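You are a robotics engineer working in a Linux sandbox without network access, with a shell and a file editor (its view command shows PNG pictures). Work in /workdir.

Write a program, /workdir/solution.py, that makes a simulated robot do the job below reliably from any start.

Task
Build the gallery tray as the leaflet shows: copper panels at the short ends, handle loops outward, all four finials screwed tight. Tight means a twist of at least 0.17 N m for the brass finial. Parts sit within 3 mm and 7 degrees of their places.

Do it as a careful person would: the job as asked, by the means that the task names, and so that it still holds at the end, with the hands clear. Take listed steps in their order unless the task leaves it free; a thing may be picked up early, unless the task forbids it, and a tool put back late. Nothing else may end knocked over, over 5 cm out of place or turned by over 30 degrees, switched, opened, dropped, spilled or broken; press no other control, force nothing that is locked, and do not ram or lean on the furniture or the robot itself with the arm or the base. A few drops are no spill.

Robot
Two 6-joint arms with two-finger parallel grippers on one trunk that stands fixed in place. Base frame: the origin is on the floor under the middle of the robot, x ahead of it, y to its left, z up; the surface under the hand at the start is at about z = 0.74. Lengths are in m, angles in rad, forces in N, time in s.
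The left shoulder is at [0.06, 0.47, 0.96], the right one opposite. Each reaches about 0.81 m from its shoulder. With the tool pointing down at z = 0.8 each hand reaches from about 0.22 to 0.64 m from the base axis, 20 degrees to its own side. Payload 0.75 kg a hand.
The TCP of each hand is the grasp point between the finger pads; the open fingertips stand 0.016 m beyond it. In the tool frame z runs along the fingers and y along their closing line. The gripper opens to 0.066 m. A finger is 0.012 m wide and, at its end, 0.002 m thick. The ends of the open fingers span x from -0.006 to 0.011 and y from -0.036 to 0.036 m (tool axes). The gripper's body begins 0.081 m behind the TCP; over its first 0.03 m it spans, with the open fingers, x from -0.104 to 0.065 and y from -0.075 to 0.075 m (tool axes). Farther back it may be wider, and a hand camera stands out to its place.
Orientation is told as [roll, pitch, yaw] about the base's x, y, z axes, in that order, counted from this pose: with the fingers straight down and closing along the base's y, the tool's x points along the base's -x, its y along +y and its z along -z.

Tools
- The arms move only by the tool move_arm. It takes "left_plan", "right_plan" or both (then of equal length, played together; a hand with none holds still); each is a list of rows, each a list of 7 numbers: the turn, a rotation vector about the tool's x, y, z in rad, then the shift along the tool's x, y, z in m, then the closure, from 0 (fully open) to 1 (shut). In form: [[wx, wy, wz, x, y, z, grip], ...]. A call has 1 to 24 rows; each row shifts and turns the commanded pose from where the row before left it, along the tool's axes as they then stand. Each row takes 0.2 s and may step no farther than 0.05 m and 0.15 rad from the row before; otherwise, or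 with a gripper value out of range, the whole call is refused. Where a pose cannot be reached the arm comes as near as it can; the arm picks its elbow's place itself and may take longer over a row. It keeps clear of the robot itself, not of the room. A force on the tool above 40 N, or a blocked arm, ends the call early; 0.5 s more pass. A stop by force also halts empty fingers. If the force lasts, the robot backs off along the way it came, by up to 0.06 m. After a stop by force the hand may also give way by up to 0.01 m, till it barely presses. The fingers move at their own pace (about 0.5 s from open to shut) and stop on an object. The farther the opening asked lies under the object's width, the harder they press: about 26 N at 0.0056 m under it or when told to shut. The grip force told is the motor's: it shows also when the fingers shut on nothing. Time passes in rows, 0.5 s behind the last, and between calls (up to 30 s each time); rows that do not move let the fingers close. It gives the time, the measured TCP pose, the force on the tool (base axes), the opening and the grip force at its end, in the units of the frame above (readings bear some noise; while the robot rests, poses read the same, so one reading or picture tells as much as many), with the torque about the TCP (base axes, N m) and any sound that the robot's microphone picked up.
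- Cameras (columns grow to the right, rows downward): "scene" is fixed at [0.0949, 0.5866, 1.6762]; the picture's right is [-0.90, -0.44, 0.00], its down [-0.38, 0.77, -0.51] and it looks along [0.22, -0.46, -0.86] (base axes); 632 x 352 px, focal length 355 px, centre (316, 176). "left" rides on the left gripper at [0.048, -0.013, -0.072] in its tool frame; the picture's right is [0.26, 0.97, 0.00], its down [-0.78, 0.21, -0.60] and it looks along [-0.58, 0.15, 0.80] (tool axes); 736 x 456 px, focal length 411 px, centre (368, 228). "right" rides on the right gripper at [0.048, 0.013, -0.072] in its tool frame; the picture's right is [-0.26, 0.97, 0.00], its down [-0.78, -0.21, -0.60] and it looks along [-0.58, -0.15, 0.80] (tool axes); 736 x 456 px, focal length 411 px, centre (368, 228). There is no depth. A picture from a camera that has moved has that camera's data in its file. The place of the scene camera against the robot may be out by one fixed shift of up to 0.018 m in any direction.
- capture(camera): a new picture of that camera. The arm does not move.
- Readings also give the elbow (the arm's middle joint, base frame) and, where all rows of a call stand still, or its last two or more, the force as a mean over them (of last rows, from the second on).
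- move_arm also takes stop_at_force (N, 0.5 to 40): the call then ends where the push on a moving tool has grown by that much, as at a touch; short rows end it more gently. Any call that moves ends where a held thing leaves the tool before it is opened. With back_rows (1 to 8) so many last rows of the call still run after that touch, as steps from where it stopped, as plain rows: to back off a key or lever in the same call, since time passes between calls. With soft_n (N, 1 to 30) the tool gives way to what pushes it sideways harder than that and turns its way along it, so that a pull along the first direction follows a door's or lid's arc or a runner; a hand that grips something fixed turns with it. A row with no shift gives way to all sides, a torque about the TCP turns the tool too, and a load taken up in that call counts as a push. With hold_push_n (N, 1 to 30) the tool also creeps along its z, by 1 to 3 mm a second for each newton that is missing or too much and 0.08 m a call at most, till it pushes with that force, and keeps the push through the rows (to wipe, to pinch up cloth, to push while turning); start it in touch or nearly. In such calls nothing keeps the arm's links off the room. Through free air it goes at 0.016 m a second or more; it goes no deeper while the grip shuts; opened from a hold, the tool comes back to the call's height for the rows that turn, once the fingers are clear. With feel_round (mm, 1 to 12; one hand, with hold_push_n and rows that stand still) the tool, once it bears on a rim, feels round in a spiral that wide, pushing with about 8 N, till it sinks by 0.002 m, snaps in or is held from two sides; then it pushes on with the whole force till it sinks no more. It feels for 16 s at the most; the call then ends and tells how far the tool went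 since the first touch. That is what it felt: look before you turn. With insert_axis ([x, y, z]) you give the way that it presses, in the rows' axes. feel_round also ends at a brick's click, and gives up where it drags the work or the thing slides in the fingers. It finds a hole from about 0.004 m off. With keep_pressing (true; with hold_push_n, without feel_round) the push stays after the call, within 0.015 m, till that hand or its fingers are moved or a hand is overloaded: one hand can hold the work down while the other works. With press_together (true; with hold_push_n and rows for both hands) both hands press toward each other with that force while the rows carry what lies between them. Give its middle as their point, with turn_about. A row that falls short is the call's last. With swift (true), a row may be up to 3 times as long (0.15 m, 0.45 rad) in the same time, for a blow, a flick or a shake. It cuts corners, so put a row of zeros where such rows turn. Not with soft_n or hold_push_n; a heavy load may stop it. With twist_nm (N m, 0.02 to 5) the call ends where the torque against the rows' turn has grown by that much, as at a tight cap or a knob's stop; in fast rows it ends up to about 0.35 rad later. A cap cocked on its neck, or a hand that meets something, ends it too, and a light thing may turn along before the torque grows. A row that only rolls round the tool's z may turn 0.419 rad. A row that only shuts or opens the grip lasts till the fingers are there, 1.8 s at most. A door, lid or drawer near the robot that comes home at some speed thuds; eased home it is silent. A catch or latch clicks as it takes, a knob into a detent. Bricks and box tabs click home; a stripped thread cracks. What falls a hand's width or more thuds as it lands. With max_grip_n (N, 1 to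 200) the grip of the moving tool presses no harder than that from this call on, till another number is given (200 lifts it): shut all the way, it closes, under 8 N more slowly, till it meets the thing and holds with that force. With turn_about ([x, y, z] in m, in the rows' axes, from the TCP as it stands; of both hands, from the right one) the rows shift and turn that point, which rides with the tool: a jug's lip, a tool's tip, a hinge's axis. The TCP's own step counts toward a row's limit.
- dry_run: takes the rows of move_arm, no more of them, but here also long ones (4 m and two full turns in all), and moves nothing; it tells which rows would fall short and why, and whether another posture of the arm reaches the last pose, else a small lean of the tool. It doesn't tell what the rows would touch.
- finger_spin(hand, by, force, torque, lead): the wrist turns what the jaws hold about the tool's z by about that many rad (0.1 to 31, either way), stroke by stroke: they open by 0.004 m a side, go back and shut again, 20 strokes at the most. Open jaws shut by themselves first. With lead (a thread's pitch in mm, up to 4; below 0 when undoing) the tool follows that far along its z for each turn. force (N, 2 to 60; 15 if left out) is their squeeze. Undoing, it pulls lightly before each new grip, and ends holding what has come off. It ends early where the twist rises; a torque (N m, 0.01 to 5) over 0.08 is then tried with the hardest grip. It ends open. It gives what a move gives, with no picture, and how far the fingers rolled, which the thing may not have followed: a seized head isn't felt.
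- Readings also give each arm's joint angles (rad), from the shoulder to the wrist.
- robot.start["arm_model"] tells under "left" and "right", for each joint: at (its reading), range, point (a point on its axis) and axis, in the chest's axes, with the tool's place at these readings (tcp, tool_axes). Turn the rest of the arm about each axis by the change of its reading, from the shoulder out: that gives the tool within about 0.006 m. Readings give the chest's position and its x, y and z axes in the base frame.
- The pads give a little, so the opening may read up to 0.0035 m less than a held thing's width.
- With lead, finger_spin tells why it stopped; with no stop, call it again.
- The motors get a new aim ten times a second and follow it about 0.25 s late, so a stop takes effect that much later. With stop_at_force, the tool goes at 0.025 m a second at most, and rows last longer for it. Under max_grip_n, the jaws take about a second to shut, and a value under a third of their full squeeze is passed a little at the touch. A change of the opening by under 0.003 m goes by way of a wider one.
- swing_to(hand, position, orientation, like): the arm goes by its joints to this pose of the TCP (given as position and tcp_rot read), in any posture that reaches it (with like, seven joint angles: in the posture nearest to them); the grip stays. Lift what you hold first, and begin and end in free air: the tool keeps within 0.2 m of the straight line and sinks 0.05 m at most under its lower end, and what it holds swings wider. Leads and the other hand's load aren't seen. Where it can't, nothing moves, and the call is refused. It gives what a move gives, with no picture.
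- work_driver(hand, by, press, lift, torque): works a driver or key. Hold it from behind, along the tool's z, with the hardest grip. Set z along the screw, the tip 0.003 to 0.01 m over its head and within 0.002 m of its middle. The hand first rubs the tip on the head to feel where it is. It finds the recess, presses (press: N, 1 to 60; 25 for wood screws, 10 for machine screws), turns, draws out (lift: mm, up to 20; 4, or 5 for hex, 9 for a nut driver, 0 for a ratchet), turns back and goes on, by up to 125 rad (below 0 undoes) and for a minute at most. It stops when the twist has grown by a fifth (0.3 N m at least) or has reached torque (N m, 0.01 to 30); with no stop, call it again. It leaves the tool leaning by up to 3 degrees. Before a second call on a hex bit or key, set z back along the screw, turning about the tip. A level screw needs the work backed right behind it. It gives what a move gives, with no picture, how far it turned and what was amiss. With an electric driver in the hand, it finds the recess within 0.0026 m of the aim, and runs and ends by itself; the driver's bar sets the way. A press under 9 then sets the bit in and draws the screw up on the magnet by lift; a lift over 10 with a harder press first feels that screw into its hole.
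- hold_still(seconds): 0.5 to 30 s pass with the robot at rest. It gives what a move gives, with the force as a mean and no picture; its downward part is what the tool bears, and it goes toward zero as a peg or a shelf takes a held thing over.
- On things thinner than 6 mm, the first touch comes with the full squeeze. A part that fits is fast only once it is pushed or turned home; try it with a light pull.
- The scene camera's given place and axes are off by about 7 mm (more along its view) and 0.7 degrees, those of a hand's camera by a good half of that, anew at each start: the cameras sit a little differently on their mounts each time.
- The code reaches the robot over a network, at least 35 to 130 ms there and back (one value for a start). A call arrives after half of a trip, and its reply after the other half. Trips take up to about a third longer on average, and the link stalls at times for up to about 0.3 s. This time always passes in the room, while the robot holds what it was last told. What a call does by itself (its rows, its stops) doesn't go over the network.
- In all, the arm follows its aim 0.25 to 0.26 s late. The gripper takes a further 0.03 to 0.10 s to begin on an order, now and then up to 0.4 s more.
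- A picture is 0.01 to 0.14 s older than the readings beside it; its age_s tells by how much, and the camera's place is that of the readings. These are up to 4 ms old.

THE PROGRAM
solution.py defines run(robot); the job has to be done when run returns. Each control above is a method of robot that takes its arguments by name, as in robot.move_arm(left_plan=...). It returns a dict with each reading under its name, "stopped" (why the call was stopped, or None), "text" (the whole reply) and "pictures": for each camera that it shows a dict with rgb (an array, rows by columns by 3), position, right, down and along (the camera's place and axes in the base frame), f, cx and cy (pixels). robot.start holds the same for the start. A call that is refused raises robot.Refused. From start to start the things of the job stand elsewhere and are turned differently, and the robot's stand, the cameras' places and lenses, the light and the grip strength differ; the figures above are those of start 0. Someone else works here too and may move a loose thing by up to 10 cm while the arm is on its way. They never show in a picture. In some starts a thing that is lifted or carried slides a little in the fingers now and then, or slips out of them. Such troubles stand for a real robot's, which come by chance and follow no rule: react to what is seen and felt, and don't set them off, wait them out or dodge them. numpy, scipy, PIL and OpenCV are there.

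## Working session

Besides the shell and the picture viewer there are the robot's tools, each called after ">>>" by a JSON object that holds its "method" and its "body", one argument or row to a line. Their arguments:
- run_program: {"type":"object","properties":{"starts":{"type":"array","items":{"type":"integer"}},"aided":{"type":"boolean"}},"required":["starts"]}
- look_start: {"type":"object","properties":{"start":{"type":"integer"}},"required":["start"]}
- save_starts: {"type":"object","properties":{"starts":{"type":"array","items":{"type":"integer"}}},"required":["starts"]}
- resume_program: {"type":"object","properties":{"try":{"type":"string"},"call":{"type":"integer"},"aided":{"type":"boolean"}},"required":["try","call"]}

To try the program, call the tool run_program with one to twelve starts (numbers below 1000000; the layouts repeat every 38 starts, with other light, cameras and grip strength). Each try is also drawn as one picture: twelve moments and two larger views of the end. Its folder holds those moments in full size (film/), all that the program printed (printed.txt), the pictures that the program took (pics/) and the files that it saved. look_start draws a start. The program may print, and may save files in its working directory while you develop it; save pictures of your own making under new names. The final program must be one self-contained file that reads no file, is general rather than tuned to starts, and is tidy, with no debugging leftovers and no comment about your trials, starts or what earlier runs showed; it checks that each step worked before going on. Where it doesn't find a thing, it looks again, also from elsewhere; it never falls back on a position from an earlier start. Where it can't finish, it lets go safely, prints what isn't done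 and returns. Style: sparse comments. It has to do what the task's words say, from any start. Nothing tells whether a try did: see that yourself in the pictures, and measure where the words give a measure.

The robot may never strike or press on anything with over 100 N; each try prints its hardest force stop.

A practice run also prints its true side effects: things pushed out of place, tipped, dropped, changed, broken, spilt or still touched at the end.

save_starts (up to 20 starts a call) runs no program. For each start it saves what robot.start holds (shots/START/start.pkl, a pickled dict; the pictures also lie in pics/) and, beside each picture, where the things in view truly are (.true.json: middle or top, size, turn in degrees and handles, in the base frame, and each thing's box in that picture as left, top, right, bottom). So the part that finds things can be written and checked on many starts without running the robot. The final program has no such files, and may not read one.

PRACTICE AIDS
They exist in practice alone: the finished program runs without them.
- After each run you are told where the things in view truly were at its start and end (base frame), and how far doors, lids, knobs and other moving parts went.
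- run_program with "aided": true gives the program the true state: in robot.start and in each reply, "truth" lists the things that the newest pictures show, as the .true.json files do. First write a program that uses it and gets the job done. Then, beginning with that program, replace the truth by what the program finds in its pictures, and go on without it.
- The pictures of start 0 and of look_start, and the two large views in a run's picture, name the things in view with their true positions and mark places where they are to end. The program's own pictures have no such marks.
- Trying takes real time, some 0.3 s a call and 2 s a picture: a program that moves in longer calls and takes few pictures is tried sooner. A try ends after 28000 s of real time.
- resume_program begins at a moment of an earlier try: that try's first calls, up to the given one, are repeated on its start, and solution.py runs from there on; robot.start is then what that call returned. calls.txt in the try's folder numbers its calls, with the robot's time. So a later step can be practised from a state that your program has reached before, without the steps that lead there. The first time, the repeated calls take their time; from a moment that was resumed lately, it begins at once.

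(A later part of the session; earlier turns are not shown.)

```bash
cd /workdir; cat runs/008_start0/log.txt; for s in 3 6; do tail -n +19 runs/008_start$s/log.txt; done
```

```text
[4] first True 0.22158443100000003
[6] left True [-0.87  0.26  1.83  0.01  0.82 -0.07] 4.3 [   0.73  440.37   54.2  1611.75] 0.06
[8] left True [-1.01  0.6   1.17  0.35  1.48  0.44] 7.2 [   0.43  440.36   54.67 1618.51] 0.07
[10] left True [-0.48  0.32  1.85 -0.52  0.82  1.33] 13.3 [  -0.12  440.13   54.77 1620.43] 0.07
[12] left True [-0.89  0.52  1.28  0.34  1.06  2.19] 21.7 [  -0.07  439.58   54.76 1617.57] 0.06
[14] left True [-0.54  0.85  0.93 -0.48  1.61  0.25] 29.9 [   0.05  438.64   55.53 1618.85] 0.07
[16] left True [-1.1   0.34  1.75  0.41  0.92 -0.6 ] 43.9 [   0.37  438.61   55.65 1619.32] 0.08
[18] left True [-1.02  0.72  0.94  0.08  1.46 -1.3 ] 58.3 [   0.25  438.77   55.66 1619.64] 0.07
[20] left True [-0.94  0.69  1.13  0.1   1.07 -2.3 ] 72.4 [   0.4   438.92   55.59 1619.44] 0.09
[20] [  0.     1.85  -4.03   4.01 -10.88  39.92   0.     0.17   0.65  -5.84   1.42   0.    -7.94   0.31   0.66  -4.44  -3.47  -7.01]
[23] first True 0.136955253
[25] right True [ 1.01  0.47  1.48 -0.07  0.93  0.02] 77.8 [   0.44  437.86   54.64 1616.92] 0.15
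[27] right True [0.93 0.82 0.76 0.2  1.47 0.63] 86.6 [   0.5   437.55   54.43 1616.11] 0.15
[29] right True [ 1.19  0.61  1.27 -0.25  0.94  1.3 ] 105.3 [   0.66  437.46   54.58 1615.67] 0.14
[31] right True [0.99 0.9  0.76 0.03 1.12 2.1 ] 111.6 [   0.84  437.31   54.64 1615.18] 0.1
[33] right True [ 1.18  0.76  0.96 -0.33  1.4   0.24] 125.1 [   0.75  437.2    54.6  1614.72] 0.12
[35] right True [ 0.81  0.52  1.43  0.3   1.01 -0.38] 138.7 [   1.02  437.13   54.65 1614.68] 0.12
[37] right True [ 1.03  0.69  1.01 -0.37  1.25 -1.33] 152.0 [   1.12  436.98   54.78 1613.97] 0.12
[39] right True [ 0.92  0.8   0.98 -0.14  1.   -2.17] 169.6 [   1.34  436.88   54.92 1613.62] 0.15
[39] [-21.21 -11.98   4.92  54.75   6.    25.99   0.     0.13  -0.05  -1.52  -4.59   0.    -6.06   2.64   2.01   1.55   1.4    4.44]
[72] post gap 0.0193 26.0 [  1.42  -0.3  -11.15   1.08  -0.56   0.57]
[75] up 0.0193 [ 0.1  0.1 -2.4] [ 2.39 -0.93 62.25]
[89] postt gap 0.0196 25.8 [ 4.23 -1.91  0.71 -0.92 -1.24 -1.04]
[92] up 0.0196 [ 0.4 -0.4 -2.5] [ 1.   -0.51 60.83]
[109] panel gap 0.0022 25.9 [ 0.51  1.83  3.65 -0.46 -0.65  0.52]
[112] up 0.0022 [-0.1 -0.6 -2.8] [ 1.11 -0.86 57.86]
[121] unreach finial 0.14 10 30
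[160] rail gap 0.0212 25.8 [-4.2   0.18  8.8   0.81  0.17  0.99]
[163] up 0.0212 [-0.1  0.  -1.9] [-0.75  1.12 60.02]
[174] finial gap 0.0229 25.7 [ 1.81  1.41 -5.59  1.15 -0.94  1.6 ]
[177] up 0.0229 [ 0.   0.  -2.5] [-0.07 -0.47 58.92]
[183] 0.066 0.0659
[185] 0.045 0.0448
[187] 0.02 0.0198
[189] 0.003 0.0036
[192] 0.066 0.0659
[194] 0.045 0.0448
[196] 0.02 0.02
[198] 0.003 0.004
[39] right True [ 0.87  0.64  1.27  0.13  0.97 -2.28] 203.6 [   0.08  358.01   22.94 1456.85] 0.12
[39] [  7.59  -4.49  -1.92 -14.53  15.12 -28.91   0.     0.02   0.98  -3.83  -0.25   0.     3.35   4.52   3.04   3.73   0.15   4.81]
[43] zero [-0.77  1.05 -0.87] [ 2.01 -0.    3.28 -4.41  1.    4.64]
[44] zero [-0.71  1.   -0.8 ] [ 2.02 -0.04  3.05 -4.41  1.02  4.65]
[45] zero [-0.7   0.77 -0.72] [ 1.96 -0.09  2.88 -5.05  0.47  4.77]
[46] zero [-0.59  0.65 -0.83] [ 1.95  0.66  1.98 -5.04  0.8   4.77]
[47] cycle [-0.55  0.25 -1.65] [ 1.44  2.67  1.63 -5.04 -1.21  4.03]
[48] cycle [-0.29  0.04 -1.42] [-0.06  2.54  0.99 -0.91 -1.69  1.32]
[49] cycle [-0.56 -0.18 -0.98] [-0.11  0.21  3.29 -2.74 -4.41  2.74]
[50] cycle [-0.55  0.05 -3.15] [-0.34  5.49  2.47 -1.26 -4.63  4.32]
[51] cycle [-0.27  0.22 -3.1 ] [-0.29  4.74  3.54  0.42 -6.37  3.96]
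[52] cycle [ 0.4  -0.61 -4.24] [-0.73  8.76  0.98  1.31 -9.3   2.55]
[60] settle [ 0.7  0.3 -0.4] [ 0.3  0.7 -1.6] [-0.4  0.  -0.8] [ 1.  -0.5  0.5] [-0.8 -0.4 -0. ] [-0.6  1.  -0. ] [ 1.3 -0.9  0. ]
[68] settle [-1.7  0.5 -1.1] [-0.  -0.2 -0.8] [ 0.2 -0.8  0.9] [-0.3  0.2 -1.4] [ 0.7 -0.2  1.6] [0.6 0.1 0. ] [-0.9  1.1  0.1]
[76] settle [ 0.9 -0.6  0.2] [-0.6  0.8 -1.9] [ 0.8 -1.1  1.6] [ 0.5 -1.6  0.4] [-0.6 -0.4 -1. ] [1.2 0.9 1.1] [-0.4  0.7 -1.6]
[84] settle [0.1 1.2 0.1] [ 0.3 -0.2 -0.2] [-0.9 -0.9 -0. ] [ 0.5  0.9 -0.4] [ 0.5  0.4 -0.1] [-0.1 -0.3  0.5] [-0.6 -0.1  1.2]
[92] settle [-0.4  0.4 -0.4] [ 0.4  0.2 -0.6] [-0.1  0.4 -1.1] [1.1 0.4 2.2] [ 0.1 -0.1 -0.1] [ 0.1  0.3 -0.4] [-0.1  0.3 -0.5]
[94] zero [-1.07 -4.15 -1.4 ] [ -4.86   8.36 -11.3   -4.45  -1.79   1.45]
[95] zero [-1.09 -4.21 -1.32] [ -4.95   8.27 -11.4   -4.48  -1.76   1.41]
[96] zero [-0.94 -4.29 -1.29] [ -4.86   8.89 -12.71  -4.45  -1.28   1.44]
[97] zero [-0.9  -4.33 -1.13] [ -4.86   8.71 -12.9   -4.45  -1.22   1.44]
[98] cycle [-0.83 -3.55  0.55] [ -3.77   6.94 -15.17  -4.6    5.25   2.43]
[99] cycle [-3.15 -1.36 -2.55] [-3.98  2.93  3.03 -4.94  0.41  4.51]
[100] cycle [-0.98 -2.07  1.29] [-2.44  1.98 -8.16 -3.85  5.05  5.05]
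[101] cycle [-1.61 -1.6  -0.32] [-2.46  1.97 -2.68 -4.43  2.04  2.15]
[102] cycle [-1.15 -1.97  1.42] [-2.44 -2.21 -0.56 -4.11 -1.26  2.13]
[103] cycle [-0.5  -2.54  2.96] [-2.31 -2.07 -6.04 -4.1   1.22  4.13]
[111] settle [-1.6 -2.3  2.6] [-1.7 -1.6 -0.5] [-0.4  0.6 -0.9] [-0.2  0.4  0.9] [ 0.5 -0.2 -1.5] [-0.   0.3 -1.4] [ 0.6 -0.6  4. ]
[119] settle [0.6 1.2 0.2] [ 0.3  0.3 -0.2] [ 0.1  0.7 -1.9] [0.4 0.2 0.6] [ 0.3  0.4 -0.2] [-0.1 -1.3  2.7] [ 0.  -0.6 -0. ]
[127] settle [-0.7  0.7 -1.3] [-1.6 -0.8 -0.1] [-0.1 -0.8  1.5] [-0.1  0.6 -4.3] [-0.3  0.5  0.5] [ 2.  -0.8  0.8] [0.8 0.9 4.1]
[135] settle [-0.5 -0.2  0.1] [-0.5  0.5 -3.9] [ 0.5 -0.2  1.6] [ 0.2  0.2 -1.9] [ 1.5 -1.6  6. ] [-0.2  0.3 -2. ] [0.2 0.3 0.8]
[143] settle [-1.4  1.   0.1] [ 0.5 -0.7  0.4] [ 1.2 -0.6  0.4] [ 0.4 -0.4  0.5] [-0.7 -0.   0.4] [ 0.5  0.3 -1.5] [-1.3  0.7 -4.3]
```

```bash
cd /workdir; ls; ls src dev runs; cat src/10_geom.py src/20_arm.py
```

```text
dev
pics
runs
shots
solution.py
src
start0
tmp
dev:
cal1.py
cal2.py
cal3.py
e3.py
e4.py
e4a.py
e5.py
grid.py
hooks.py
lag.py
lib0.py
mont.py
reach.py
rect.py
stats.py
vis0.py

runs:
002_start1
004_start0
005_start0
006_start24
006_start3
006_start6
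006_start9
007_start24
007_start3
007_start6
007_start9
008_start0
008_start3
008_start6

src:
10_geom.py
20_arm.py
30_vision.py
40_calib.py
"""Builds the gallery tray with two arms, guided by the hand cameras.

Poses are 4x4 matrices in the base frame. A part's frame has its origin in the middle of its underside,
x along its length and z up. The tray's frame lies in the middle of its upper face.
"""
import itertools

import cv2
import numpy as np
from scipy.spatial.transform import Rotation

cv2.setNumThreads(1)
PI = np.pi
DEG = PI / 180
inv = np.linalg.inv
norm = np.linalg.norm


class Failed(Exception):
    """A step did not work."""


# ---------------------------------------------------------------- geometry

def rot_x(a):
    c, s = np.cos(a), np.sin(a)
    return np.array([[1, 0, 0], [0, c, -s], [0, s, c]])


def rot_y(a):
    c, s = np.cos(a), np.sin(a)
    return np.array([[c, 0, s], [0, 1, 0], [-s, 0, c]])


def rot_z(a):
    c, s = np.cos(a), np.sin(a)
    return np.array([[c, -s, 0], [s, c, 0], [0, 0, 1]])


def rot(vector):
    return cv2.Rodrigues(np.array(vector, float))[0]


def rotvec(T):
    return Rotation.from_matrix(T[:3, :3]).as_rotvec()


def angle(A, B):
    return np.arccos(np.clip(((A[:3, :3] * B[:3, :3]).sum() - 1) / 2, -1, 1))


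def pose(R=np.eye(3), p=(0, 0, 0)):
    T = np.eye(4)
    T[:3, :3], T[:3, 3] = R, p
    return T


def shift(x=0, y=0, z=0):
    return pose(p=(x, y, z))


def flat(x, y, z, yaw):
    return pose(rot_z(yaw), (x, y, z))


def twist(v):
    return pose(rot(v[:3]), v[3:])


def untwist(T):
    return np.r_[rotvec(T), T[:3, 3]]


def apply(T, points):
    return np.asarray(points, float) @ T[:3, :3].T + T[:3, 3]


def yaw_of(T):
    return np.arctan2(T[1, 0], T[0, 0])


def wrap(a, period=2 * PI):
    return (a + period / 2) % period - period / 2


def blend(A, B, u):
    return pose(A[:3, :3] @ rot(u * rotvec(inv(A) @ B)), A[:3, 3] + u * (B - A)[:3, 3])


def apart(A, B):
    return norm((A - B)[:3, 3])


# ---------------------------------------------------------------- kinematics

DOWN = np.diag([-1.0, 1.0, -1.0])
UPPER_ARM = np.array([0.06, 0, 0.3])
FOREARM, HAND = 0.3, 0.1997
REACH = 0.594
Q_MIN = np.array([-2.0, -1.5, 0.3, -2.0, 0.3, -2.95])
Q_MAX = np.array([2.0, 1.2, 2.95, 2.0, 2.12, 2.95])


def tool(p, yaw=0, tilt=0, roll=0):
    """Fingers down at p, leaning by tilt towards the direction yaw, which the camera faces."""
    return pose(rot_z(yaw) @ rot_y(-tilt) @ rot_x(roll) @ DOWN, p)


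def forward(shoulder, q):
    upper = rot_z(q[0]) @ rot_y(q[1])
    fore = upper @ rot_y(q[2])
    R = fore @ rot_z(q[3]) @ rot_y(q[4]) @ rot_z(q[5])
    return pose(R, shoulder + upper @ UPPER_ARM + fore[:, 2] * FOREARM + R[:, 2] * HAND)


def inverse(shoulder, T):
    w = T[:3, 3] - HAND * T[:3, 2] - shoulder
    a, b = norm(UPPER_ARM), FOREARM
    d = np.clip(norm(w), 0.05, a + b - 1e-6)
    waist, slope = np.arctan2(w[1], w[0]), np.arctan2(norm(w[:2]), w[2])
    upper = slope - np.arccos((a * a + d * d - b * b) / (2 * a * d)) - np.arctan2(UPPER_ARM[0], UPPER_ARM[2])
    fore = slope + np.arccos((b * b + d * d - a * a) / (2 * b * d))
    M = (rot_z(waist) @ rot_y(fore)).T @ T[:3, :3]
    return np.array([waist, upper, fore - upper, np.arctan2(M[1, 2], M[0, 2]),
                     np.arccos(np.clip(M[2, 2], -1, 1)), np.arctan2(M[2, 1], -M[2, 0])])


def gravity(q):
    """Rough torque of the arm's own weight on each joint."""
    fore = rot_y(q[1] + q[2])
    rolled = fore @ rot_z(q[3])
    elbow = (rot_y(q[1]) @ UPPER_ARM)[0]
    hand = rolled @ rot_y(q[4]) @ rot_z(q[5]) @ [-0.01, 0, 0.09]
    wrist = 7.35 * np.array([-hand[1], hand[0], 0])
    at_elbow = wrist[1] + 3.53 * fore[0, 2]
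    return np.array([0, at_elbow + 19.8 * elbow, at_elbow, wrist @ fore[:, 2], wrist @ rolled[:, 1], 0])


# ---------------------------------------------------------------- arms

SAG = np.array([0, -0.0025, -0.0025, -0.010, -0.006, 0])
FRICTION = np.array([0.0016, 0.0135, 0.009, 0.003, 0.004, 0.003])
OPEN = 0.066


class Arm:
    """One arm. Its methods take true poses and allow for calibration, sag and friction."""

    def __init__(self, robot, name):
        self.robot, self.name = robot, name
        self.side = 1 if name == "left" else -1
        start = robot.start
        self.shoulder = np.round(np.add(start["arm_model"][name]["point"][1], start["chest position"]), 3)
        self.errors = np.zeros(18)
        self.read(start)
        self.mount = inv(self.reading) @ camera_pose(start["pictures"][name])
        self.aim = self.reading
        self.goal = self.q
        self.trend = np.zeros(6)
        self.trim = np.zeros(6)
        self.grip = 0.0
        self.in_step = False

    def read(self, reply):
        n = self.name
        R = Rotation.from_euler("xyz", reply[n + "_tcp_rot"]).as_matrix() @ DOWN
        self.reading = pose(R, reply[n + "_position"])
        s = -self.side
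        q = np.array(reply[n + "_joint angles"])[[0, 1, 3, 4, 5, 6]] * [s, 1, 1, s, 1, s]
        back = inv(forward(self.shoulder, q))
        weight = np.array([1, 1, 1, 4, 4, 4])
        J = np.array([untwist(back @ forward(self.shoulder, q + e * 1e-4)) * weight / 1e-4 for e in np.eye(6)]).T
        self.q = q + np.linalg.solve(J.T @ J + np.eye(6), J.T @ (untwist(back @ self.reading) * weight))
        self.gap = reply[n + "_finger_gap"]
        self.force = np.array(reply[n + "_ft_force"])
        self.reply = reply

    def true_pose(self, q, errors=None):
        e = self.errors if errors is None else errors
        return forward(self.shoulder, q + e[:6] + e[6:12] * gravity(q))

    def eye(self, errors=None):
        """The camera's pose in the tool frame."""
        e = self.errors if errors is None else errors
        return self.mount @ twist(e[12:])

    @property
    def tcp(self):
        return self.true_pose(self.q)

    def motors(self, T):
        q = inverse(self.shoulder, T) - self.errors[:6]
        return q - self.errors[6:12] * gravity(q)

    def stretch(self, T):
        return norm(T[:3, 3] - HAND * T[:3, 2] - self.shoulder)

    def reaches(self, T, spare=0.0):
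        if not 0.13 < self.stretch(T) < REACH - spare:
            return False
        q = inverse(self.shoulder, T) - self.errors[:6]
        return bool((q > Q_MIN).all() and (q < Q_MAX).all())

    def command(self, q):
        self.trend = np.clip(self.trend + (q - self.goal) / 0.0012, -1, 1)
        self.goal = q
        ask = q + SAG * gravity(q) + FRICTION * self.trend + self.trim
        return forward(self.shoulder, np.clip(ask, Q_MIN - 0.07, Q_MAX + [0, 0.02, 0.07, 0.07, 0.07, 0.07]))

    def send(self, aims, **options):
        """Plays commanded poses; gives the reason if the motion was stopped."""
        rows = []
        for T in aims:
            n = int(max(apart(self.aim, T) / 0.0495, angle(self.aim, T) / 0.149)) + 1
            for step in [blend(self.aim, T, (i + 1) / n) for i in range(n)]:
                rows.append([*untwist(inv(self.aim) @ step).tolist(), float(self.grip)])
                self.aim = step
        for i in range(0, len(rows), 24):
            self.read(self.robot.move_arm(**{self.name + "_plan": rows[i:i + 24]}, **options))
            if self.reply["stopped"]:
                self.lose_step()
                return self.reply["stopped"]
        return None

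    def lose_step(self):
        self.aim, self.goal, self.in_step = self.reading, self.q, False
        self.trend, self.trim = np.zeros(6), -SAG * gravity(self.q)

    def get_in_step(self, T=None):
        """An absolute move in free air, after which the commanded pose is known again."""
        self.trim = np.zeros(6)
        aim = self.command(self.goal if T is None else self.motors(T))
        turn = Rotation.from_matrix(aim[:3, :3] @ DOWN).as_euler("xyz")
        self.read(self.robot.swing_to(hand=self.name, position=aim[:3, 3].tolist(), orientation=turn.tolist(),
                                      like=self.reply[self.name + "_joint angles"]))
        self.aim, self.in_step = aim, True

    def follow(self, poses, **options):
        return self.send([self.command(self.motors(T)) for T in poses], **options)

    def line(self, T, step=0.02, start=None):
        A = self.true_pose(self.goal) if start is None else start
        n = int(max(apart(A, T) / step, angle(A, T) / 0.12)) + 1
        return [blend(A, T, (i + 1) / n) for i in range(n)]

    def move(self, T, step=0.02, **options):
        return self.follow(self.line(T, step), **options)

    def arc(self, A, B):
        """Poses from A to B by way of the joints, never lower than the straight line."""
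        a, b = self.motors(A), self.motors(B)
        path, last = [], A
        for u in np.linspace(0, 1, 241)[1:-1]:
            T = self.true_pose(a + u * (b - a))
            T[2, 3] = max(T[2, 3], A[2, 3] + u * (B[2, 3] - A[2, 3]))
            if apart(last, T) > 0.035 or angle(last, T) > 0.115:
                path.append(T)
                last = T
        return path + [B]

    def settle(self, T, tolerance=0.0004, tries=6):
        for _ in range(tries):
            miss = (T - self.tcp)[:3, 3]
            if norm(miss * [1, 1, 0.5]) < tolerance:
                return True
            q = self.motors(T)
            before = self.trend
            self.goal = self.q
            self.trim = self.trim + 0.8 * (q - self.q)
            self.send([self.command(q)])
        return False

    def fingers(self, gap, **options):
        self.grip = float(np.clip(1 - gap / OPEN, 0, 1))
        return self.send([self.aim], **options)

    def look(self):
        return Picture(self.robot.capture(camera=self.name)["pictures"][self.name], self)
```

```bash
cd /workdir; cat src/30_vision.py src/40_calib.py dev/hooks.py dev/e5.py dev/grid.py
```

```text
# ---------------------------------------------------------------- pictures

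def camera_pose(data):
    U, _, V = np.linalg.svd(np.c_[data["right"], data["down"], data["along"]])
    return pose(U @ V, data["position"])


class Picture:
    def __init__(self, data, arm):
        self.arm, self.q, self.gap = arm, arm.q, arm.gap
        self.rgb = np.asarray(data["rgb"])
        self.soft = cv2.GaussianBlur(self.rgb.astype(np.float32), (0, 0), 0.7)
        self.f = data["f"]
        self.centre = np.array([data["cx"], data["cy"]]) - 0.5
        self.size = np.array(self.rgb.shape[1::-1])
        self.tcp = arm.tcp
        self.camera = self.tcp @ arm.eye()

    def project(self, X):
        return X[..., :2] / np.maximum(X[..., 2:], 0.005) * self.f + self.centre

    def inside(self, uv, margin=4):
        return ((uv > margin) & (uv < self.size - 1 - margin)).all(-1)

    def from_above(self, image, frame, half, cell):
        """The image laid on the frame's xy plane; rows run along y and columns along x."""
        K = np.array([[self.f, 0, self.centre[0]], [0, self.f, self.centre[1]], [0, 0, 1]])
        grid = np.array([[cell, 0, -half[0]], [0, cell, -half[1]], [0, 0, 1]])
        H = K @ (inv(self.camera) @ frame)[:3, [0, 1, 3]] @ grid
        w, h = (int(round(2 * v / cell)) + 1 for v in half)
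        out = cv2.warpPerspective(image, H, (w, h), flags=cv2.INTER_LINEAR | cv2.WARP_INVERSE_MAP)
        out[H[2, 0] * np.arange(w) + H[2, 1] * np.arange(h)[:, None] + H[2, 2] < 0.02] = 0
        return out


def sample(image, uv):
    uv = uv.astype(np.float32)
    return cv2.remap(image, uv[..., 0], uv[..., 1], cv2.INTER_LINEAR, borderMode=cv2.BORDER_REPLICATE)


def segment(a, b, step=0.003):
    """Rows of point and direction along a straight edge."""
    a, b = np.array(a, float), np.array(b, float)
    n = max(1, round(norm(b - a) / step))
    return np.c_[a + np.outer((np.arange(n) + 0.5) / n, b - a), np.tile((b - a) / norm(b - a), (n, 1))]


def ring(centre, r, start=0, sweep=2 * PI, step=0.003):
    n = max(4, round(sweep * r / step))
    a = start + sweep * (np.arange(n) + 0.5) / n
    return np.c_[np.add(centre, r * np.c_[np.cos(a), np.sin(a), 0 * a]), -np.sin(a), np.cos(a), 0 * a]


def rectangle(a, b, z, step=0.003, cut=0.0):
    return np.vstack([segment((cut - a, s * b, z), (a - cut, s * b, z), step) for s in (1, -1)]
                     + [segment((s * a, cut - b, z), (s * a, b - cut, z), step) for s in (1, -1)])


def trace(pic, T, edges):
    """Camera coordinates, pixels and picture normals of edge samples; T is their pose in the camera."""
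    X = apply(T, edges[:, :3])
    uv = pic.project(X)
    along = pic.project(X + 1e-4 * edges[:, 3:6] @ T[:3, :3].T) - uv
    along /= norm(along, axis=1)[:, None] + 1e-12
    return X, uv, along[:, ::-1] * [1, -1]


def nearest_edge(pic, uv, normal, radius, lines):
    """Signed pixels from each sample to the nearest bright line or colour step across it."""
    offsets = np.arange(-radius - 3, radius + 4)
    grid = uv[:, None] + normal[:, None] * offsets[:, None]
    along = (normal[:, ::-1] * [1, -1])[:, None]
    P = sum(sample(pic.soft, grid + k * along) for k in (-1, 0, 1)) / 3
    if lines:
        P = P.min(2)
        s = P[:, 2:-2] - (P[:, :-4] + P[:, 4:]) / 2
        strong = P[:, 3:-3] - np.maximum(P[:, :-6], P[:, 6:]) > 12
    else:
        s = norm(P[:, 3:-1] - P[:, 1:-3], axis=2)
        strong = s[:, 1:-1] > np.maximum(12, 0.3 * s.max(1, keepdims=True))
    peak = strong & (s[:, 1:-1] >= s[:, :-2]) & (s[:, 1:-1] > s[:, 2:])
    d = offsets[3:-3] + (s[:, 2:] - s[:, :-2]) / 2 / np.maximum(2 * s[:, 1:-1] - s[:, 2:] - s[:, :-2], 1e-6)
    d = np.where(peak, d, 1e3)
    return d[np.arange(len(d)), np.abs(d).argmin(1)]


def pixel_gradient(pic, X, normal):
    return np.c_[normal, -(normal * X[:, :2]).sum(1) / X[:, 2]] * pic.f / X[:, 2:]


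# ---------------------------------------------------------------- self-calibration on the tray's inlay

TABLE = 0.74
FLOOR = 0.010
FRAME = rectangle(0.108, 0.047, 0)
ORNAMENT = np.vstack([ring((0, 0, 0), r) for r in (0.047, 0.020, 0.0169)] + [
    ring((s * (0.053 + 0.008 * k), (j - (5 - k) / 2) * 0.013, 0), 0.0064, (s < 0) * PI - 1.15, 2.3, 0.004)
    for s in (1, -1) for k in range(6) for j in range(6 - k)])
INLAY = np.vstack([FRAME, ORNAMENT])
RIM = rectangle(0.147, 0.0845, 0, 0.006, 0.02)


def fit_inlay(pic, T, radii):
    """Free fit of the tray's pose T in the camera; gives it with its information and the samples that agree."""
    for radius in radii:
        H, g = np.diag([1e2] * 3 + [1e3] * 3), np.zeros(6)
        for edges, lines in [(INLAY, True)] if radius < 4 else [(FRAME, True), (RIM, False)]:
            X, uv, normal = trace(pic, T, edges)
            d = nearest_edge(pic, uv, normal, int(np.ceil(radius)), lines)
            w = pic.inside(uv) * np.clip(1 - (d / radius) ** 2, 0, 1) ** 2
            a = pixel_gradient(pic, X, normal)
            J = np.c_[np.cross(X, a), a]
            H += J.T @ (J * w[:, None])
            g += J.T @ (w * d)
        T = twist(np.linalg.solve(H, g)) @ T
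    return T, H, int((pic.inside(uv) & (np.abs(d) < 0.5)).sum())


def tray_guesses(pic, count=4):
    grey = pic.rgb.min(2)
    ground = cv2.morphologyEx(grey, cv2.MORPH_OPEN, np.ones((7, 7), np.uint8))
    lines = ((grey.astype(int) - ground > 35) & (ground < 90)).astype(np.float32)
    cell, half, middle = 0.002, np.array([0.3, 0.4]), np.array([0.43, 0])
    seen = pic.from_above(cv2.blur(lines, (3, 3)), shift(*middle, TABLE + FLOOR), half, cell)
    seen = cv2.GaussianBlur(seen, (0, 0), 2)
    found = []
    for yaw in np.arange(0, PI, 6 * DEG):
        stamp = np.zeros((125, 125), np.float32)
        at = np.round(apply(flat(0, 0, 0, yaw), INLAY[:, :3])[:, :2] / cell).astype(int) + 62
        stamp[at[:, 1], at[:, 0]] = np.where(np.arange(len(at)) < len(FRAME), 2, 1)
        _, score, _, where = cv2.minMaxLoc(cv2.filter2D(seen, -1, stamp, borderType=cv2.BORDER_CONSTANT))
        found.append((score, flat(*(middle - half + np.array(where) * cell), TABLE + FLOOR, yaw)))
    return [T for _, T in sorted(found, key=lambda f: -f[0])[:count]]


def find_inlay(pic, guess=None):
    """The tray's pose in the camera and its information, or None."""
    def starts():
        if guess is not None:
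            yield guess, (3, 2, 1.5, 1.5)
            yield guess, (16, 10, 6, 4, 3, 2, 1.5, 1.5)
        guesses = tray_guesses(pic)
        for dx, dy in ((0, 0), (0.015, 0), (-0.015, 0), (0, 0.01), (0, -0.01)):
            for T in guesses:
                yield T @ shift(dx, dy), (16, 12, 9, 6, 4, 3, 2, 1.5, 1.5)

    best = (None, None, 0)
    for T, radii in starts():
        best = max(best, fit_inlay(pic, inv(pic.camera) @ T, radii), key=lambda f: f[2])
        if best[2] > 300:
            break
    return best[:2] if best[2] > 230 else None


class Calibration:
    """Joint offsets, give under load and camera mounts of both arms, from views of the tray."""

    SPREAD = np.array([0.03, 0.01, 0.02, 0.06, 0.05, 0.07, 1e-6, 3e-4, 8e-4, 0.005, 0.005, 1e-6,
                       0.0045, 0.0045, 0.0045, 0.005, 0.005, 0.006])
    NOISE = np.diag([0.0007] * 3 + [0.0002] * 3) ** 2

    def __init__(self, arms):
        self.arms, self.views = arms, []
        self.x = np.zeros(37)
        self.cost = 0.0

    def tray(self, x=None, place=-1):
        x = self.x if x is None else x
        px, py, yaw = x[37:].reshape(-1, 3)[place]
        return flat(px, py, TABLE + FLOOR + x[36], yaw)

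    def solve(self, views, x):
        prior = 1 / np.r_[self.SPREAD, self.SPREAD, 0.003, np.full(len(x) - 37, 100.0)] ** 2
        for _ in range(3):
            H, g, cost = np.diag(prior), -prior * x, prior @ x ** 2
            for arm, q, T, weight, place in views:
                own = np.arange(18) + 18 * self.arms.index(arm)

                def miss(y):
                    return untwist(inv(arm.true_pose(q, y[own]) @ arm.eye(y[own])) @ self.tray(y, place) @ inv(T))

                r, J = miss(x), np.zeros((6, len(x)))
                for i in [*own, 36, *range(37 + 3 * place, 40 + 3 * place)]:
                    J[:, i] = (miss(x + 1e-5 * (np.arange(len(x)) == i)) - r) / 1e-5
                H += J.T @ weight @ J
                g -= J.T @ weight @ r
                cost += r @ weight @ r
            step = np.linalg.solve(H, g)
            x, cost = x + step, cost - step @ g
            if np.abs(step).max() < 0.004:
                break
        return x, cost

    def add(self, pic):
        found = find_inlay(pic, self.tray() if self.views else None)
        if found is None:
            return False
        T, H = found
        if (pic.camera @ T)[1, 0] < 0:
            T = T @ flat(0, 0, 0, PI)
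        seen = pic.camera @ T
        options = [self.x] * bool(self.views) + [np.r_[self.x, seen[:2, 3], yaw_of(seen)]]
        for x in options:  # the second option: the tray has been moved
            views = self.views + [(pic.arm, pic.q, T, inv(0.1 * inv(H) + self.NOISE), (len(x) - 40) // 3)]
            x, cost = self.solve(views, x)
            if cost < self.cost + 50:
                self.views, self.x, self.cost = views, x, cost
                for i, arm in enumerate(self.arms):
                    arm.errors = x[18 * i:18 * i + 18]
                return True
        return False


def view_pose(arm, target, distance, yaw, tilt, roll=0, row=170):
    """A tool pose whose camera sees the target between the open fingers, at that picture row."""
    T = tool((0, 0, 0), yaw, tilt, roll)
    ray = np.array([0, (row - 228) / 411, 1])
    T[:3, 3] = target - apply(T @ arm.eye(), distance * ray / norm(ray))
    return T


def calibration_poses(arm, centre):
    """Views of the tray over a wide range of the wrist's joints."""
    heading = np.arctan2(*(centre - arm.shoulder)[1::-1])
    options = []
    for yaw, tilt, roll, distance in itertools.product(range(-160, 161, 20), range(-35, 36, 10), range(-30, 31, 15),
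                                                       (0.23, 0.28)):
        T = view_pose(arm, centre, distance, heading + yaw * DEG, tilt * DEG, roll * DEG)
        if T[2, 3] > TABLE + 0.125 and T[0, 3] < centre[0] + 0.06 and arm.reaches(T, 0.01):
            options.append((arm.motors(T), tilt, T))
    wanted = [(0, 0.8, 0), (0.4, 1.5, 0.6), (-0.4, 1.0, 1.3), (0.3, 1.1, 2.2), (-0.3, 1.6, 0.3), (0.4, 0.9, -0.5),
              (-0.3, 1.4, -1.3), (0, 1.0, -2.2)]
    return [min(options, key=lambda o: norm((o[0][3:] - w) * [1, 1, 1.5]) + 0.012 * max(0, -o[1]))[2] for w in wanted]

# ---- dev hooks
import pickle, os, time, copy
np.set_printoptions(precision=2, suppress=True, linewidth=200)
_LOGF = open('log.txt', 'a', buffering=1)
CALLS = []
def log(*a): print('[%d]' % len(CALLS), *a, file=_LOGF)
class Rec:
    def __init__(s, robot):
        s._r = robot; s.start = robot.start; s.Refused = robot.Refused; s.f = open('calls.pkl', 'wb'); s.n = 0
        pickle.dump(robot.start, s.f)
    def __getattr__(s, k):
        def f(**kw):
            try: r = getattr(s._r, k)(**kw)
            except s.Refused as e:
                pickle.dump((k, kw, str(e)), s.f); s.f.flush(); log('REFUSED', k, e); raise
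            c = dict(r); c['pictures'] = {n: {a: b for a, b in p.items() if a != 'rgb'} for n, p in r['pictures'].items()}
            CALLS.append(k); pickle.dump((k, kw, c), s.f); s.f.flush()
            if r.get('truth'): s.truth = r['truth']
            ex = {a: b for a, b in c.items() if not a.startswith(('left_', 'right_', 'chest', 'left joints', 'right joints')) and a not in ('pictures', 'truth', 'text', 'time', 'taken') and b}
            if ex: log('  reply', k, ex)
            return r
        return f
SHOTS = []
def shot(arm, tag):
    p = arm.look(); SHOTS.append(dict(tag=tag, h=arm.name, png=cv2.imencode('.png', p.rgb)[1], camera=p.camera, tcp=p.tcp, gap=p.gap, q=p.q, truth=arm.robot.__dict__.get('truth')))
    pickle.dump(SHOTS, open('shots.pkl', 'wb')); return p
def go(a, T): return a.follow(a.arc(a.true_pose(a.goal), T))
def park(a): return tool((0.33, 0.42 * a.side, 0.93))
def setup(robot):
    robot = Rec(robot); arms = [Arm(robot, 'left'), Arm(robot, 'right')]; cal = Calibration(arms)
    for a in arms: a.get_in_step(park(a))
    for a in arms:
        c = cal.tray()[:3, 3] if cal.views else np.array([.42, 0, .75])
        go(a, view_pose(a, c, .33, -a.side * 70 * DEG, 15 * DEG)); t = time.process_time(); log('first', cal.add(a.look()), time.process_time() - t)
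        for T in calibration_poses(a, cal.tray()[:3, 3]):
            go(a, T); t = time.process_time(); ok = cal.add(shot(a, 'cal')); log(a.name, ok, a.q, round(cal.cost, 1), cal.x[36:] * 1e3, round(time.process_time() - t, 2))
        log(a.errors * 1e3); go(a, park(a))
    return robot, arms, cal
def run(robot):
    truth=robot.start['truth']
    robot,(L,R),cal=setup(robot);W=cal.tray();pickle.dump((W,L.errors,R.errors,L.mount,R.mount),open('cal.pkl','wb'))
    mode={436:0,362:1,373:2}[round(truth[0]['centre'][0]*1000)]
    def orbit(a,c,tag,views):
        for d,y,t in views:
            T=view_pose(a,np.array(c),d,y*DEG,t*DEG,row=130)
            if a.reaches(T):
                go(a,shift(z=max(0,.86-T[2,3]))@T);a.move(T);shot(a,tag);a.move(shift(z=max(0,.86-T[2,3]))@T)
            else: log('unreach',tag,d,y,t)
    def grab(a,T,tag,gap=.045):
        go(a,shift(z=.09)@T);a.fingers(gap);a.move(shift(z=.03)@T);a.settle(shift(z=.03)@T,.001);a.move(T,.01);a.settle(T,.001);shot(a,tag+'_pre');a.fingers(0);log(tag,'gap',a.gap,a.reply[a.name+'_grasp_force'],untwist(inv(T)@a.tcp)*1e3);shot(a,tag+'_grip')
        a.move(shift(z=.06)@T);shot(a,tag+'_up');log('up',a.gap,a.force,(a.tcp-T)[:3,3]*1e3);a.move(T,.01);a.fingers(gap);a.move(shift(z=.1)@T);a.fingers(OPEN)
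    if mode==0:
        orbit(L,(.286,.37,.77),'post',((.125,-90,0),(.125,-28,-20),(.14,30,15)))
        orbit(L,(.491,.323,.775),'panel',((.14,87,0),(.17,87,20),(.15,10,-10)))
        grab(L,tool((.286,.37,.781),-28*DEG),'post')
        grab(L,tool((.356,.259,.778),-98*DEG,25*DEG),'postt')
        grab(L,tool((.491,.323,.789),-3*DEG),'panel',.025)
        go(L,park(L))
        orbit(R,(.495,-.328,.755),'finial',((.12,0,0),(.14,10,30),(.125,-60,-20)))
        orbit(R,(.333,-.371,.75),'handle',((.16,-107,-10),(.17,-17,20),(.17,73,25),(.16,73,-15)))
        orbit(R,(.26,-.13,.745),'rail',((.13,90,0),(.13,0,15),(.25,0,-10)))
        grab(R,tool((.26,-.014,.758),90*DEG),'rail')
        grab(R,tool((.495,-.328,.762),0),'finial')
        for a in(L,R):
            go(a,tool((.33,.45*a.side,.9),a.side*20*DEG))
            for g in(.066,.045,.02,.003): a.fingers(g);log(g,a.gap);shot(a,'fingers')
    if mode==1:
        a=L;rng=np.random.default_rng(1)
        for p in ([.36,.13,.87],[.45,.06,.85]):
            T=tool(p,-PI/2);go(a,T)
            for i in range(4): a.send([a.aim]);log('zero',(a.tcp-T)[:3,3]*1e3,(a.q-a.goal)*1e3)
            for i in range(6): a.follow(a.line(shift(z=.015)@T,.01)+a.line(T,.005,shift(z=.015)@T));log('cycle',(a.tcp-T)[:3,3]*1e3,(a.q-a.goal)*1e3)
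            for i in range(5):
                T=tool(p+rng.uniform(-.004,.004,3),-PI/2);a.follow(a.line(shift(z=.015)@T,.01)+a.line(T,.005,shift(z=.015)@T));o=[]
                for k in range(7): o.append((a.tcp-T)[:3,3]*1e3);a.settle(T,0,1)
                log('settle',*[x.round(1) for x in o])
    if mode==2:
        a=L;T=tool(apply(W,(.125,.0625,.034)),yaw_of(W)-PI)
        go(a,shift(z=.07)@T);a.fingers(.03);a.move(T,.01);a.settle(T,.001);shot(a,'stud');a.fingers(0);log('stud gap',a.gap)
        for i in range(1,9):
            a.move(shift(y=.01*i,x=.002*i)@T,.005);log('drag',(a.tcp-T)[:3,3]*1e3,a.force,a.gap)
        a.fingers(.03);a.move(shift(z=.09)@a.tcp);a.fingers(OPEN);shot(a,'after');go(a,park(a))
import sys,cv2,numpy as np,os
out=sys.argv[1]; nc=int(sys.argv[2]); sc=float(sys.argv[3]); ims=[]
for f in sys.argv[4:]:
    im=cv2.imread(f); im=cv2.resize(im,(int(736*sc),int(456*sc)),interpolation=cv2.INTER_AREA if sc<1 else cv2.INTER_CUBIC)
    cv2.putText(im,os.path.basename(f)[:-4],(5,18),0,0.55,(0,0,255),2); ims.append(im)
while len(ims)%nc: ims.append(ims[0]*0)
cv2.imwrite(out,np.vstack([np.hstack(ims[i:i+nc]) for i in range(0,len(ims),nc)]))
```

```bash
cd /workdir; export OMP_NUM_THREADS=1; mkdir -p tmp/s8; python3 -c "
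import pickle,cv2,numpy as np
S=pickle.load(open('runs/008_start0/shots.pkl','rb'))
for i,s in enumerate(S):
    im=cv2.imdecode(s['png'],1)[:,:,::-1]
    cv2.imwrite('tmp/s8/%02d_%s.png'%(i,s['tag']),im)
    print(i,s['tag'],s['h'],round(s['gap'],4),s['tcp'][:3,3].round(3))
"; ls runs/008_start6/pics; ls start0/pics; ls pics
```

```text
0 cal left 0.0661 [0.351 0.13  0.895]
1 cal left 0.0661 [0.383 0.087 0.929]
2 cal left 0.0661 [0.419 0.202 0.873]
3 cal left 0.0661 [0.454 0.076 0.943]
4 cal left 0.0661 [0.457 0.125 0.878]
5 cal left 0.0661 [0.32  0.097 0.885]
6 cal left 0.0661 [0.362 0.011 0.919]
7 cal left 0.0661 [0.418 0.014 0.882]
8 cal right 0.0661 [ 0.346 -0.034  0.896]
9 cal right 0.0661 [0.378 0.014 0.931]
10 cal right 0.0661 [0.312 0.041 0.894]
11 cal right 0.0661 [0.409 0.066 0.891]
12 cal right 0.0661 [0.328 0.014 0.902]
13 cal right 0.0661 [ 0.386 -0.061  0.895]
14 cal right 0.0661 [ 0.416 -0.019  0.929]
15 cal right 0.0661 [0.459 0.004 0.884]
16 post left 0.0661 [0.29  0.364 0.809]
17 post left 0.0661 [0.303 0.367 0.804]
18 post left 0.0661 [0.27  0.366 0.819]
19 panel left 0.0661 [0.485 0.322 0.828]
20 panel left 0.0661 [0.487 0.284 0.847]
21 panel left 0.0661 [0.495 0.327 0.837]
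22 post_pre left 0.045 [0.285 0.37  0.781]
23 post_grip left 0.0193 [0.285 0.37  0.78 ]
24 post_up left 0.0193 [0.288 0.369 0.843]
25 postt_pre left 0.045 [0.356 0.259 0.779]
26 postt_grip left 0.0196 [0.355 0.259 0.779]
27 postt_up left 0.0196 [0.357 0.258 0.839]
28 panel_pre left 0.0256 [0.492 0.323 0.789]
29 panel_grip left 0.0022 [0.491 0.322 0.788]
30 panel_up left 0.0022 [0.492 0.322 0.847]
31 finial right 0.0661 [ 0.492 -0.33   0.795]
32 finial right 0.0661 [ 0.498 -0.339  0.798]
33 handle right 0.0661 [ 0.334 -0.367  0.828]
34 handle right 0.0661 [ 0.284 -0.354  0.822]
35 handle right 0.0661 [ 0.313 -0.426  0.817]
36 handle right 0.0661 [ 0.331 -0.37   0.828]
37 rail right 0.0661 [ 0.262 -0.137  0.793]
38 rail right 0.0661 [ 0.241 -0.132  0.79 ]
39 rail right 0.0661 [ 0.235 -0.119  0.91 ]
40 rail_pre right 0.045 [ 0.26  -0.013  0.758]
41 rail_grip right 0.0212 [ 0.26  -0.015  0.757]
42 rail_up right 0.0212 [ 0.259 -0.013  0.818]
43 finial_pre right 0.045 [ 0.495 -0.328  0.762]
44 finial_grip right 0.0229 [ 0.494 -0.329  0.76 ]
45 finial_up right 0.0229 [ 0.495 -0.328  0.821]
46 fingers left 0.0659 [0.33  0.448 0.898]
47 fingers left 0.0448 [0.33  0.448 0.898]
48 fingers left 0.0198 [0.33  0.449 0.898]
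49 fingers left 0.0036 [0.33  0.449 0.898]
50 fingers right 0.0659 [ 0.329 -0.449  0.9  ]
51 fingers right 0.0448 [ 0.329 -0.449  0.9  ]
52 fingers right 0.02 [ 0.328 -0.449  0.9  ]
53 fingers right 0.004 [ 0.328 -0.449  0.9  ]
000_left.json
000_left.png
000_right.json
000_right.png
000_scene.json
000_scene.png
005_left.json
005_left.png
000_left.json
000_left.png
000_right.json
000_right.png
000_scene.json
000_scene.png
```

View /workdir/start0/pics/000_scene.png

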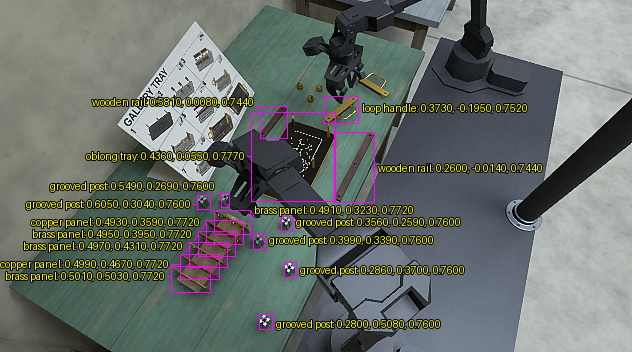

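```bash
cd /workdir; export OMP_NUM_THREADS=1; rm -f tmp/a.png tmp/b.png; python3 dev/grid.py tmp/a.png 2 1 tmp/s8/16_* tmp/s8/17_* tmp/s8/22_* tmp/s8/24_* tmp/s8/25_* tmp/s8/27_*; python3 dev/grid.py tmp/b.png 2 1 tmp/s8/19_* tmp/s8/20_* tmp/s8/21_* tmp/s8/28_* tmp/s8/30_* runs/008_start6/pics/005_left.png
```

```text
(no output)
```

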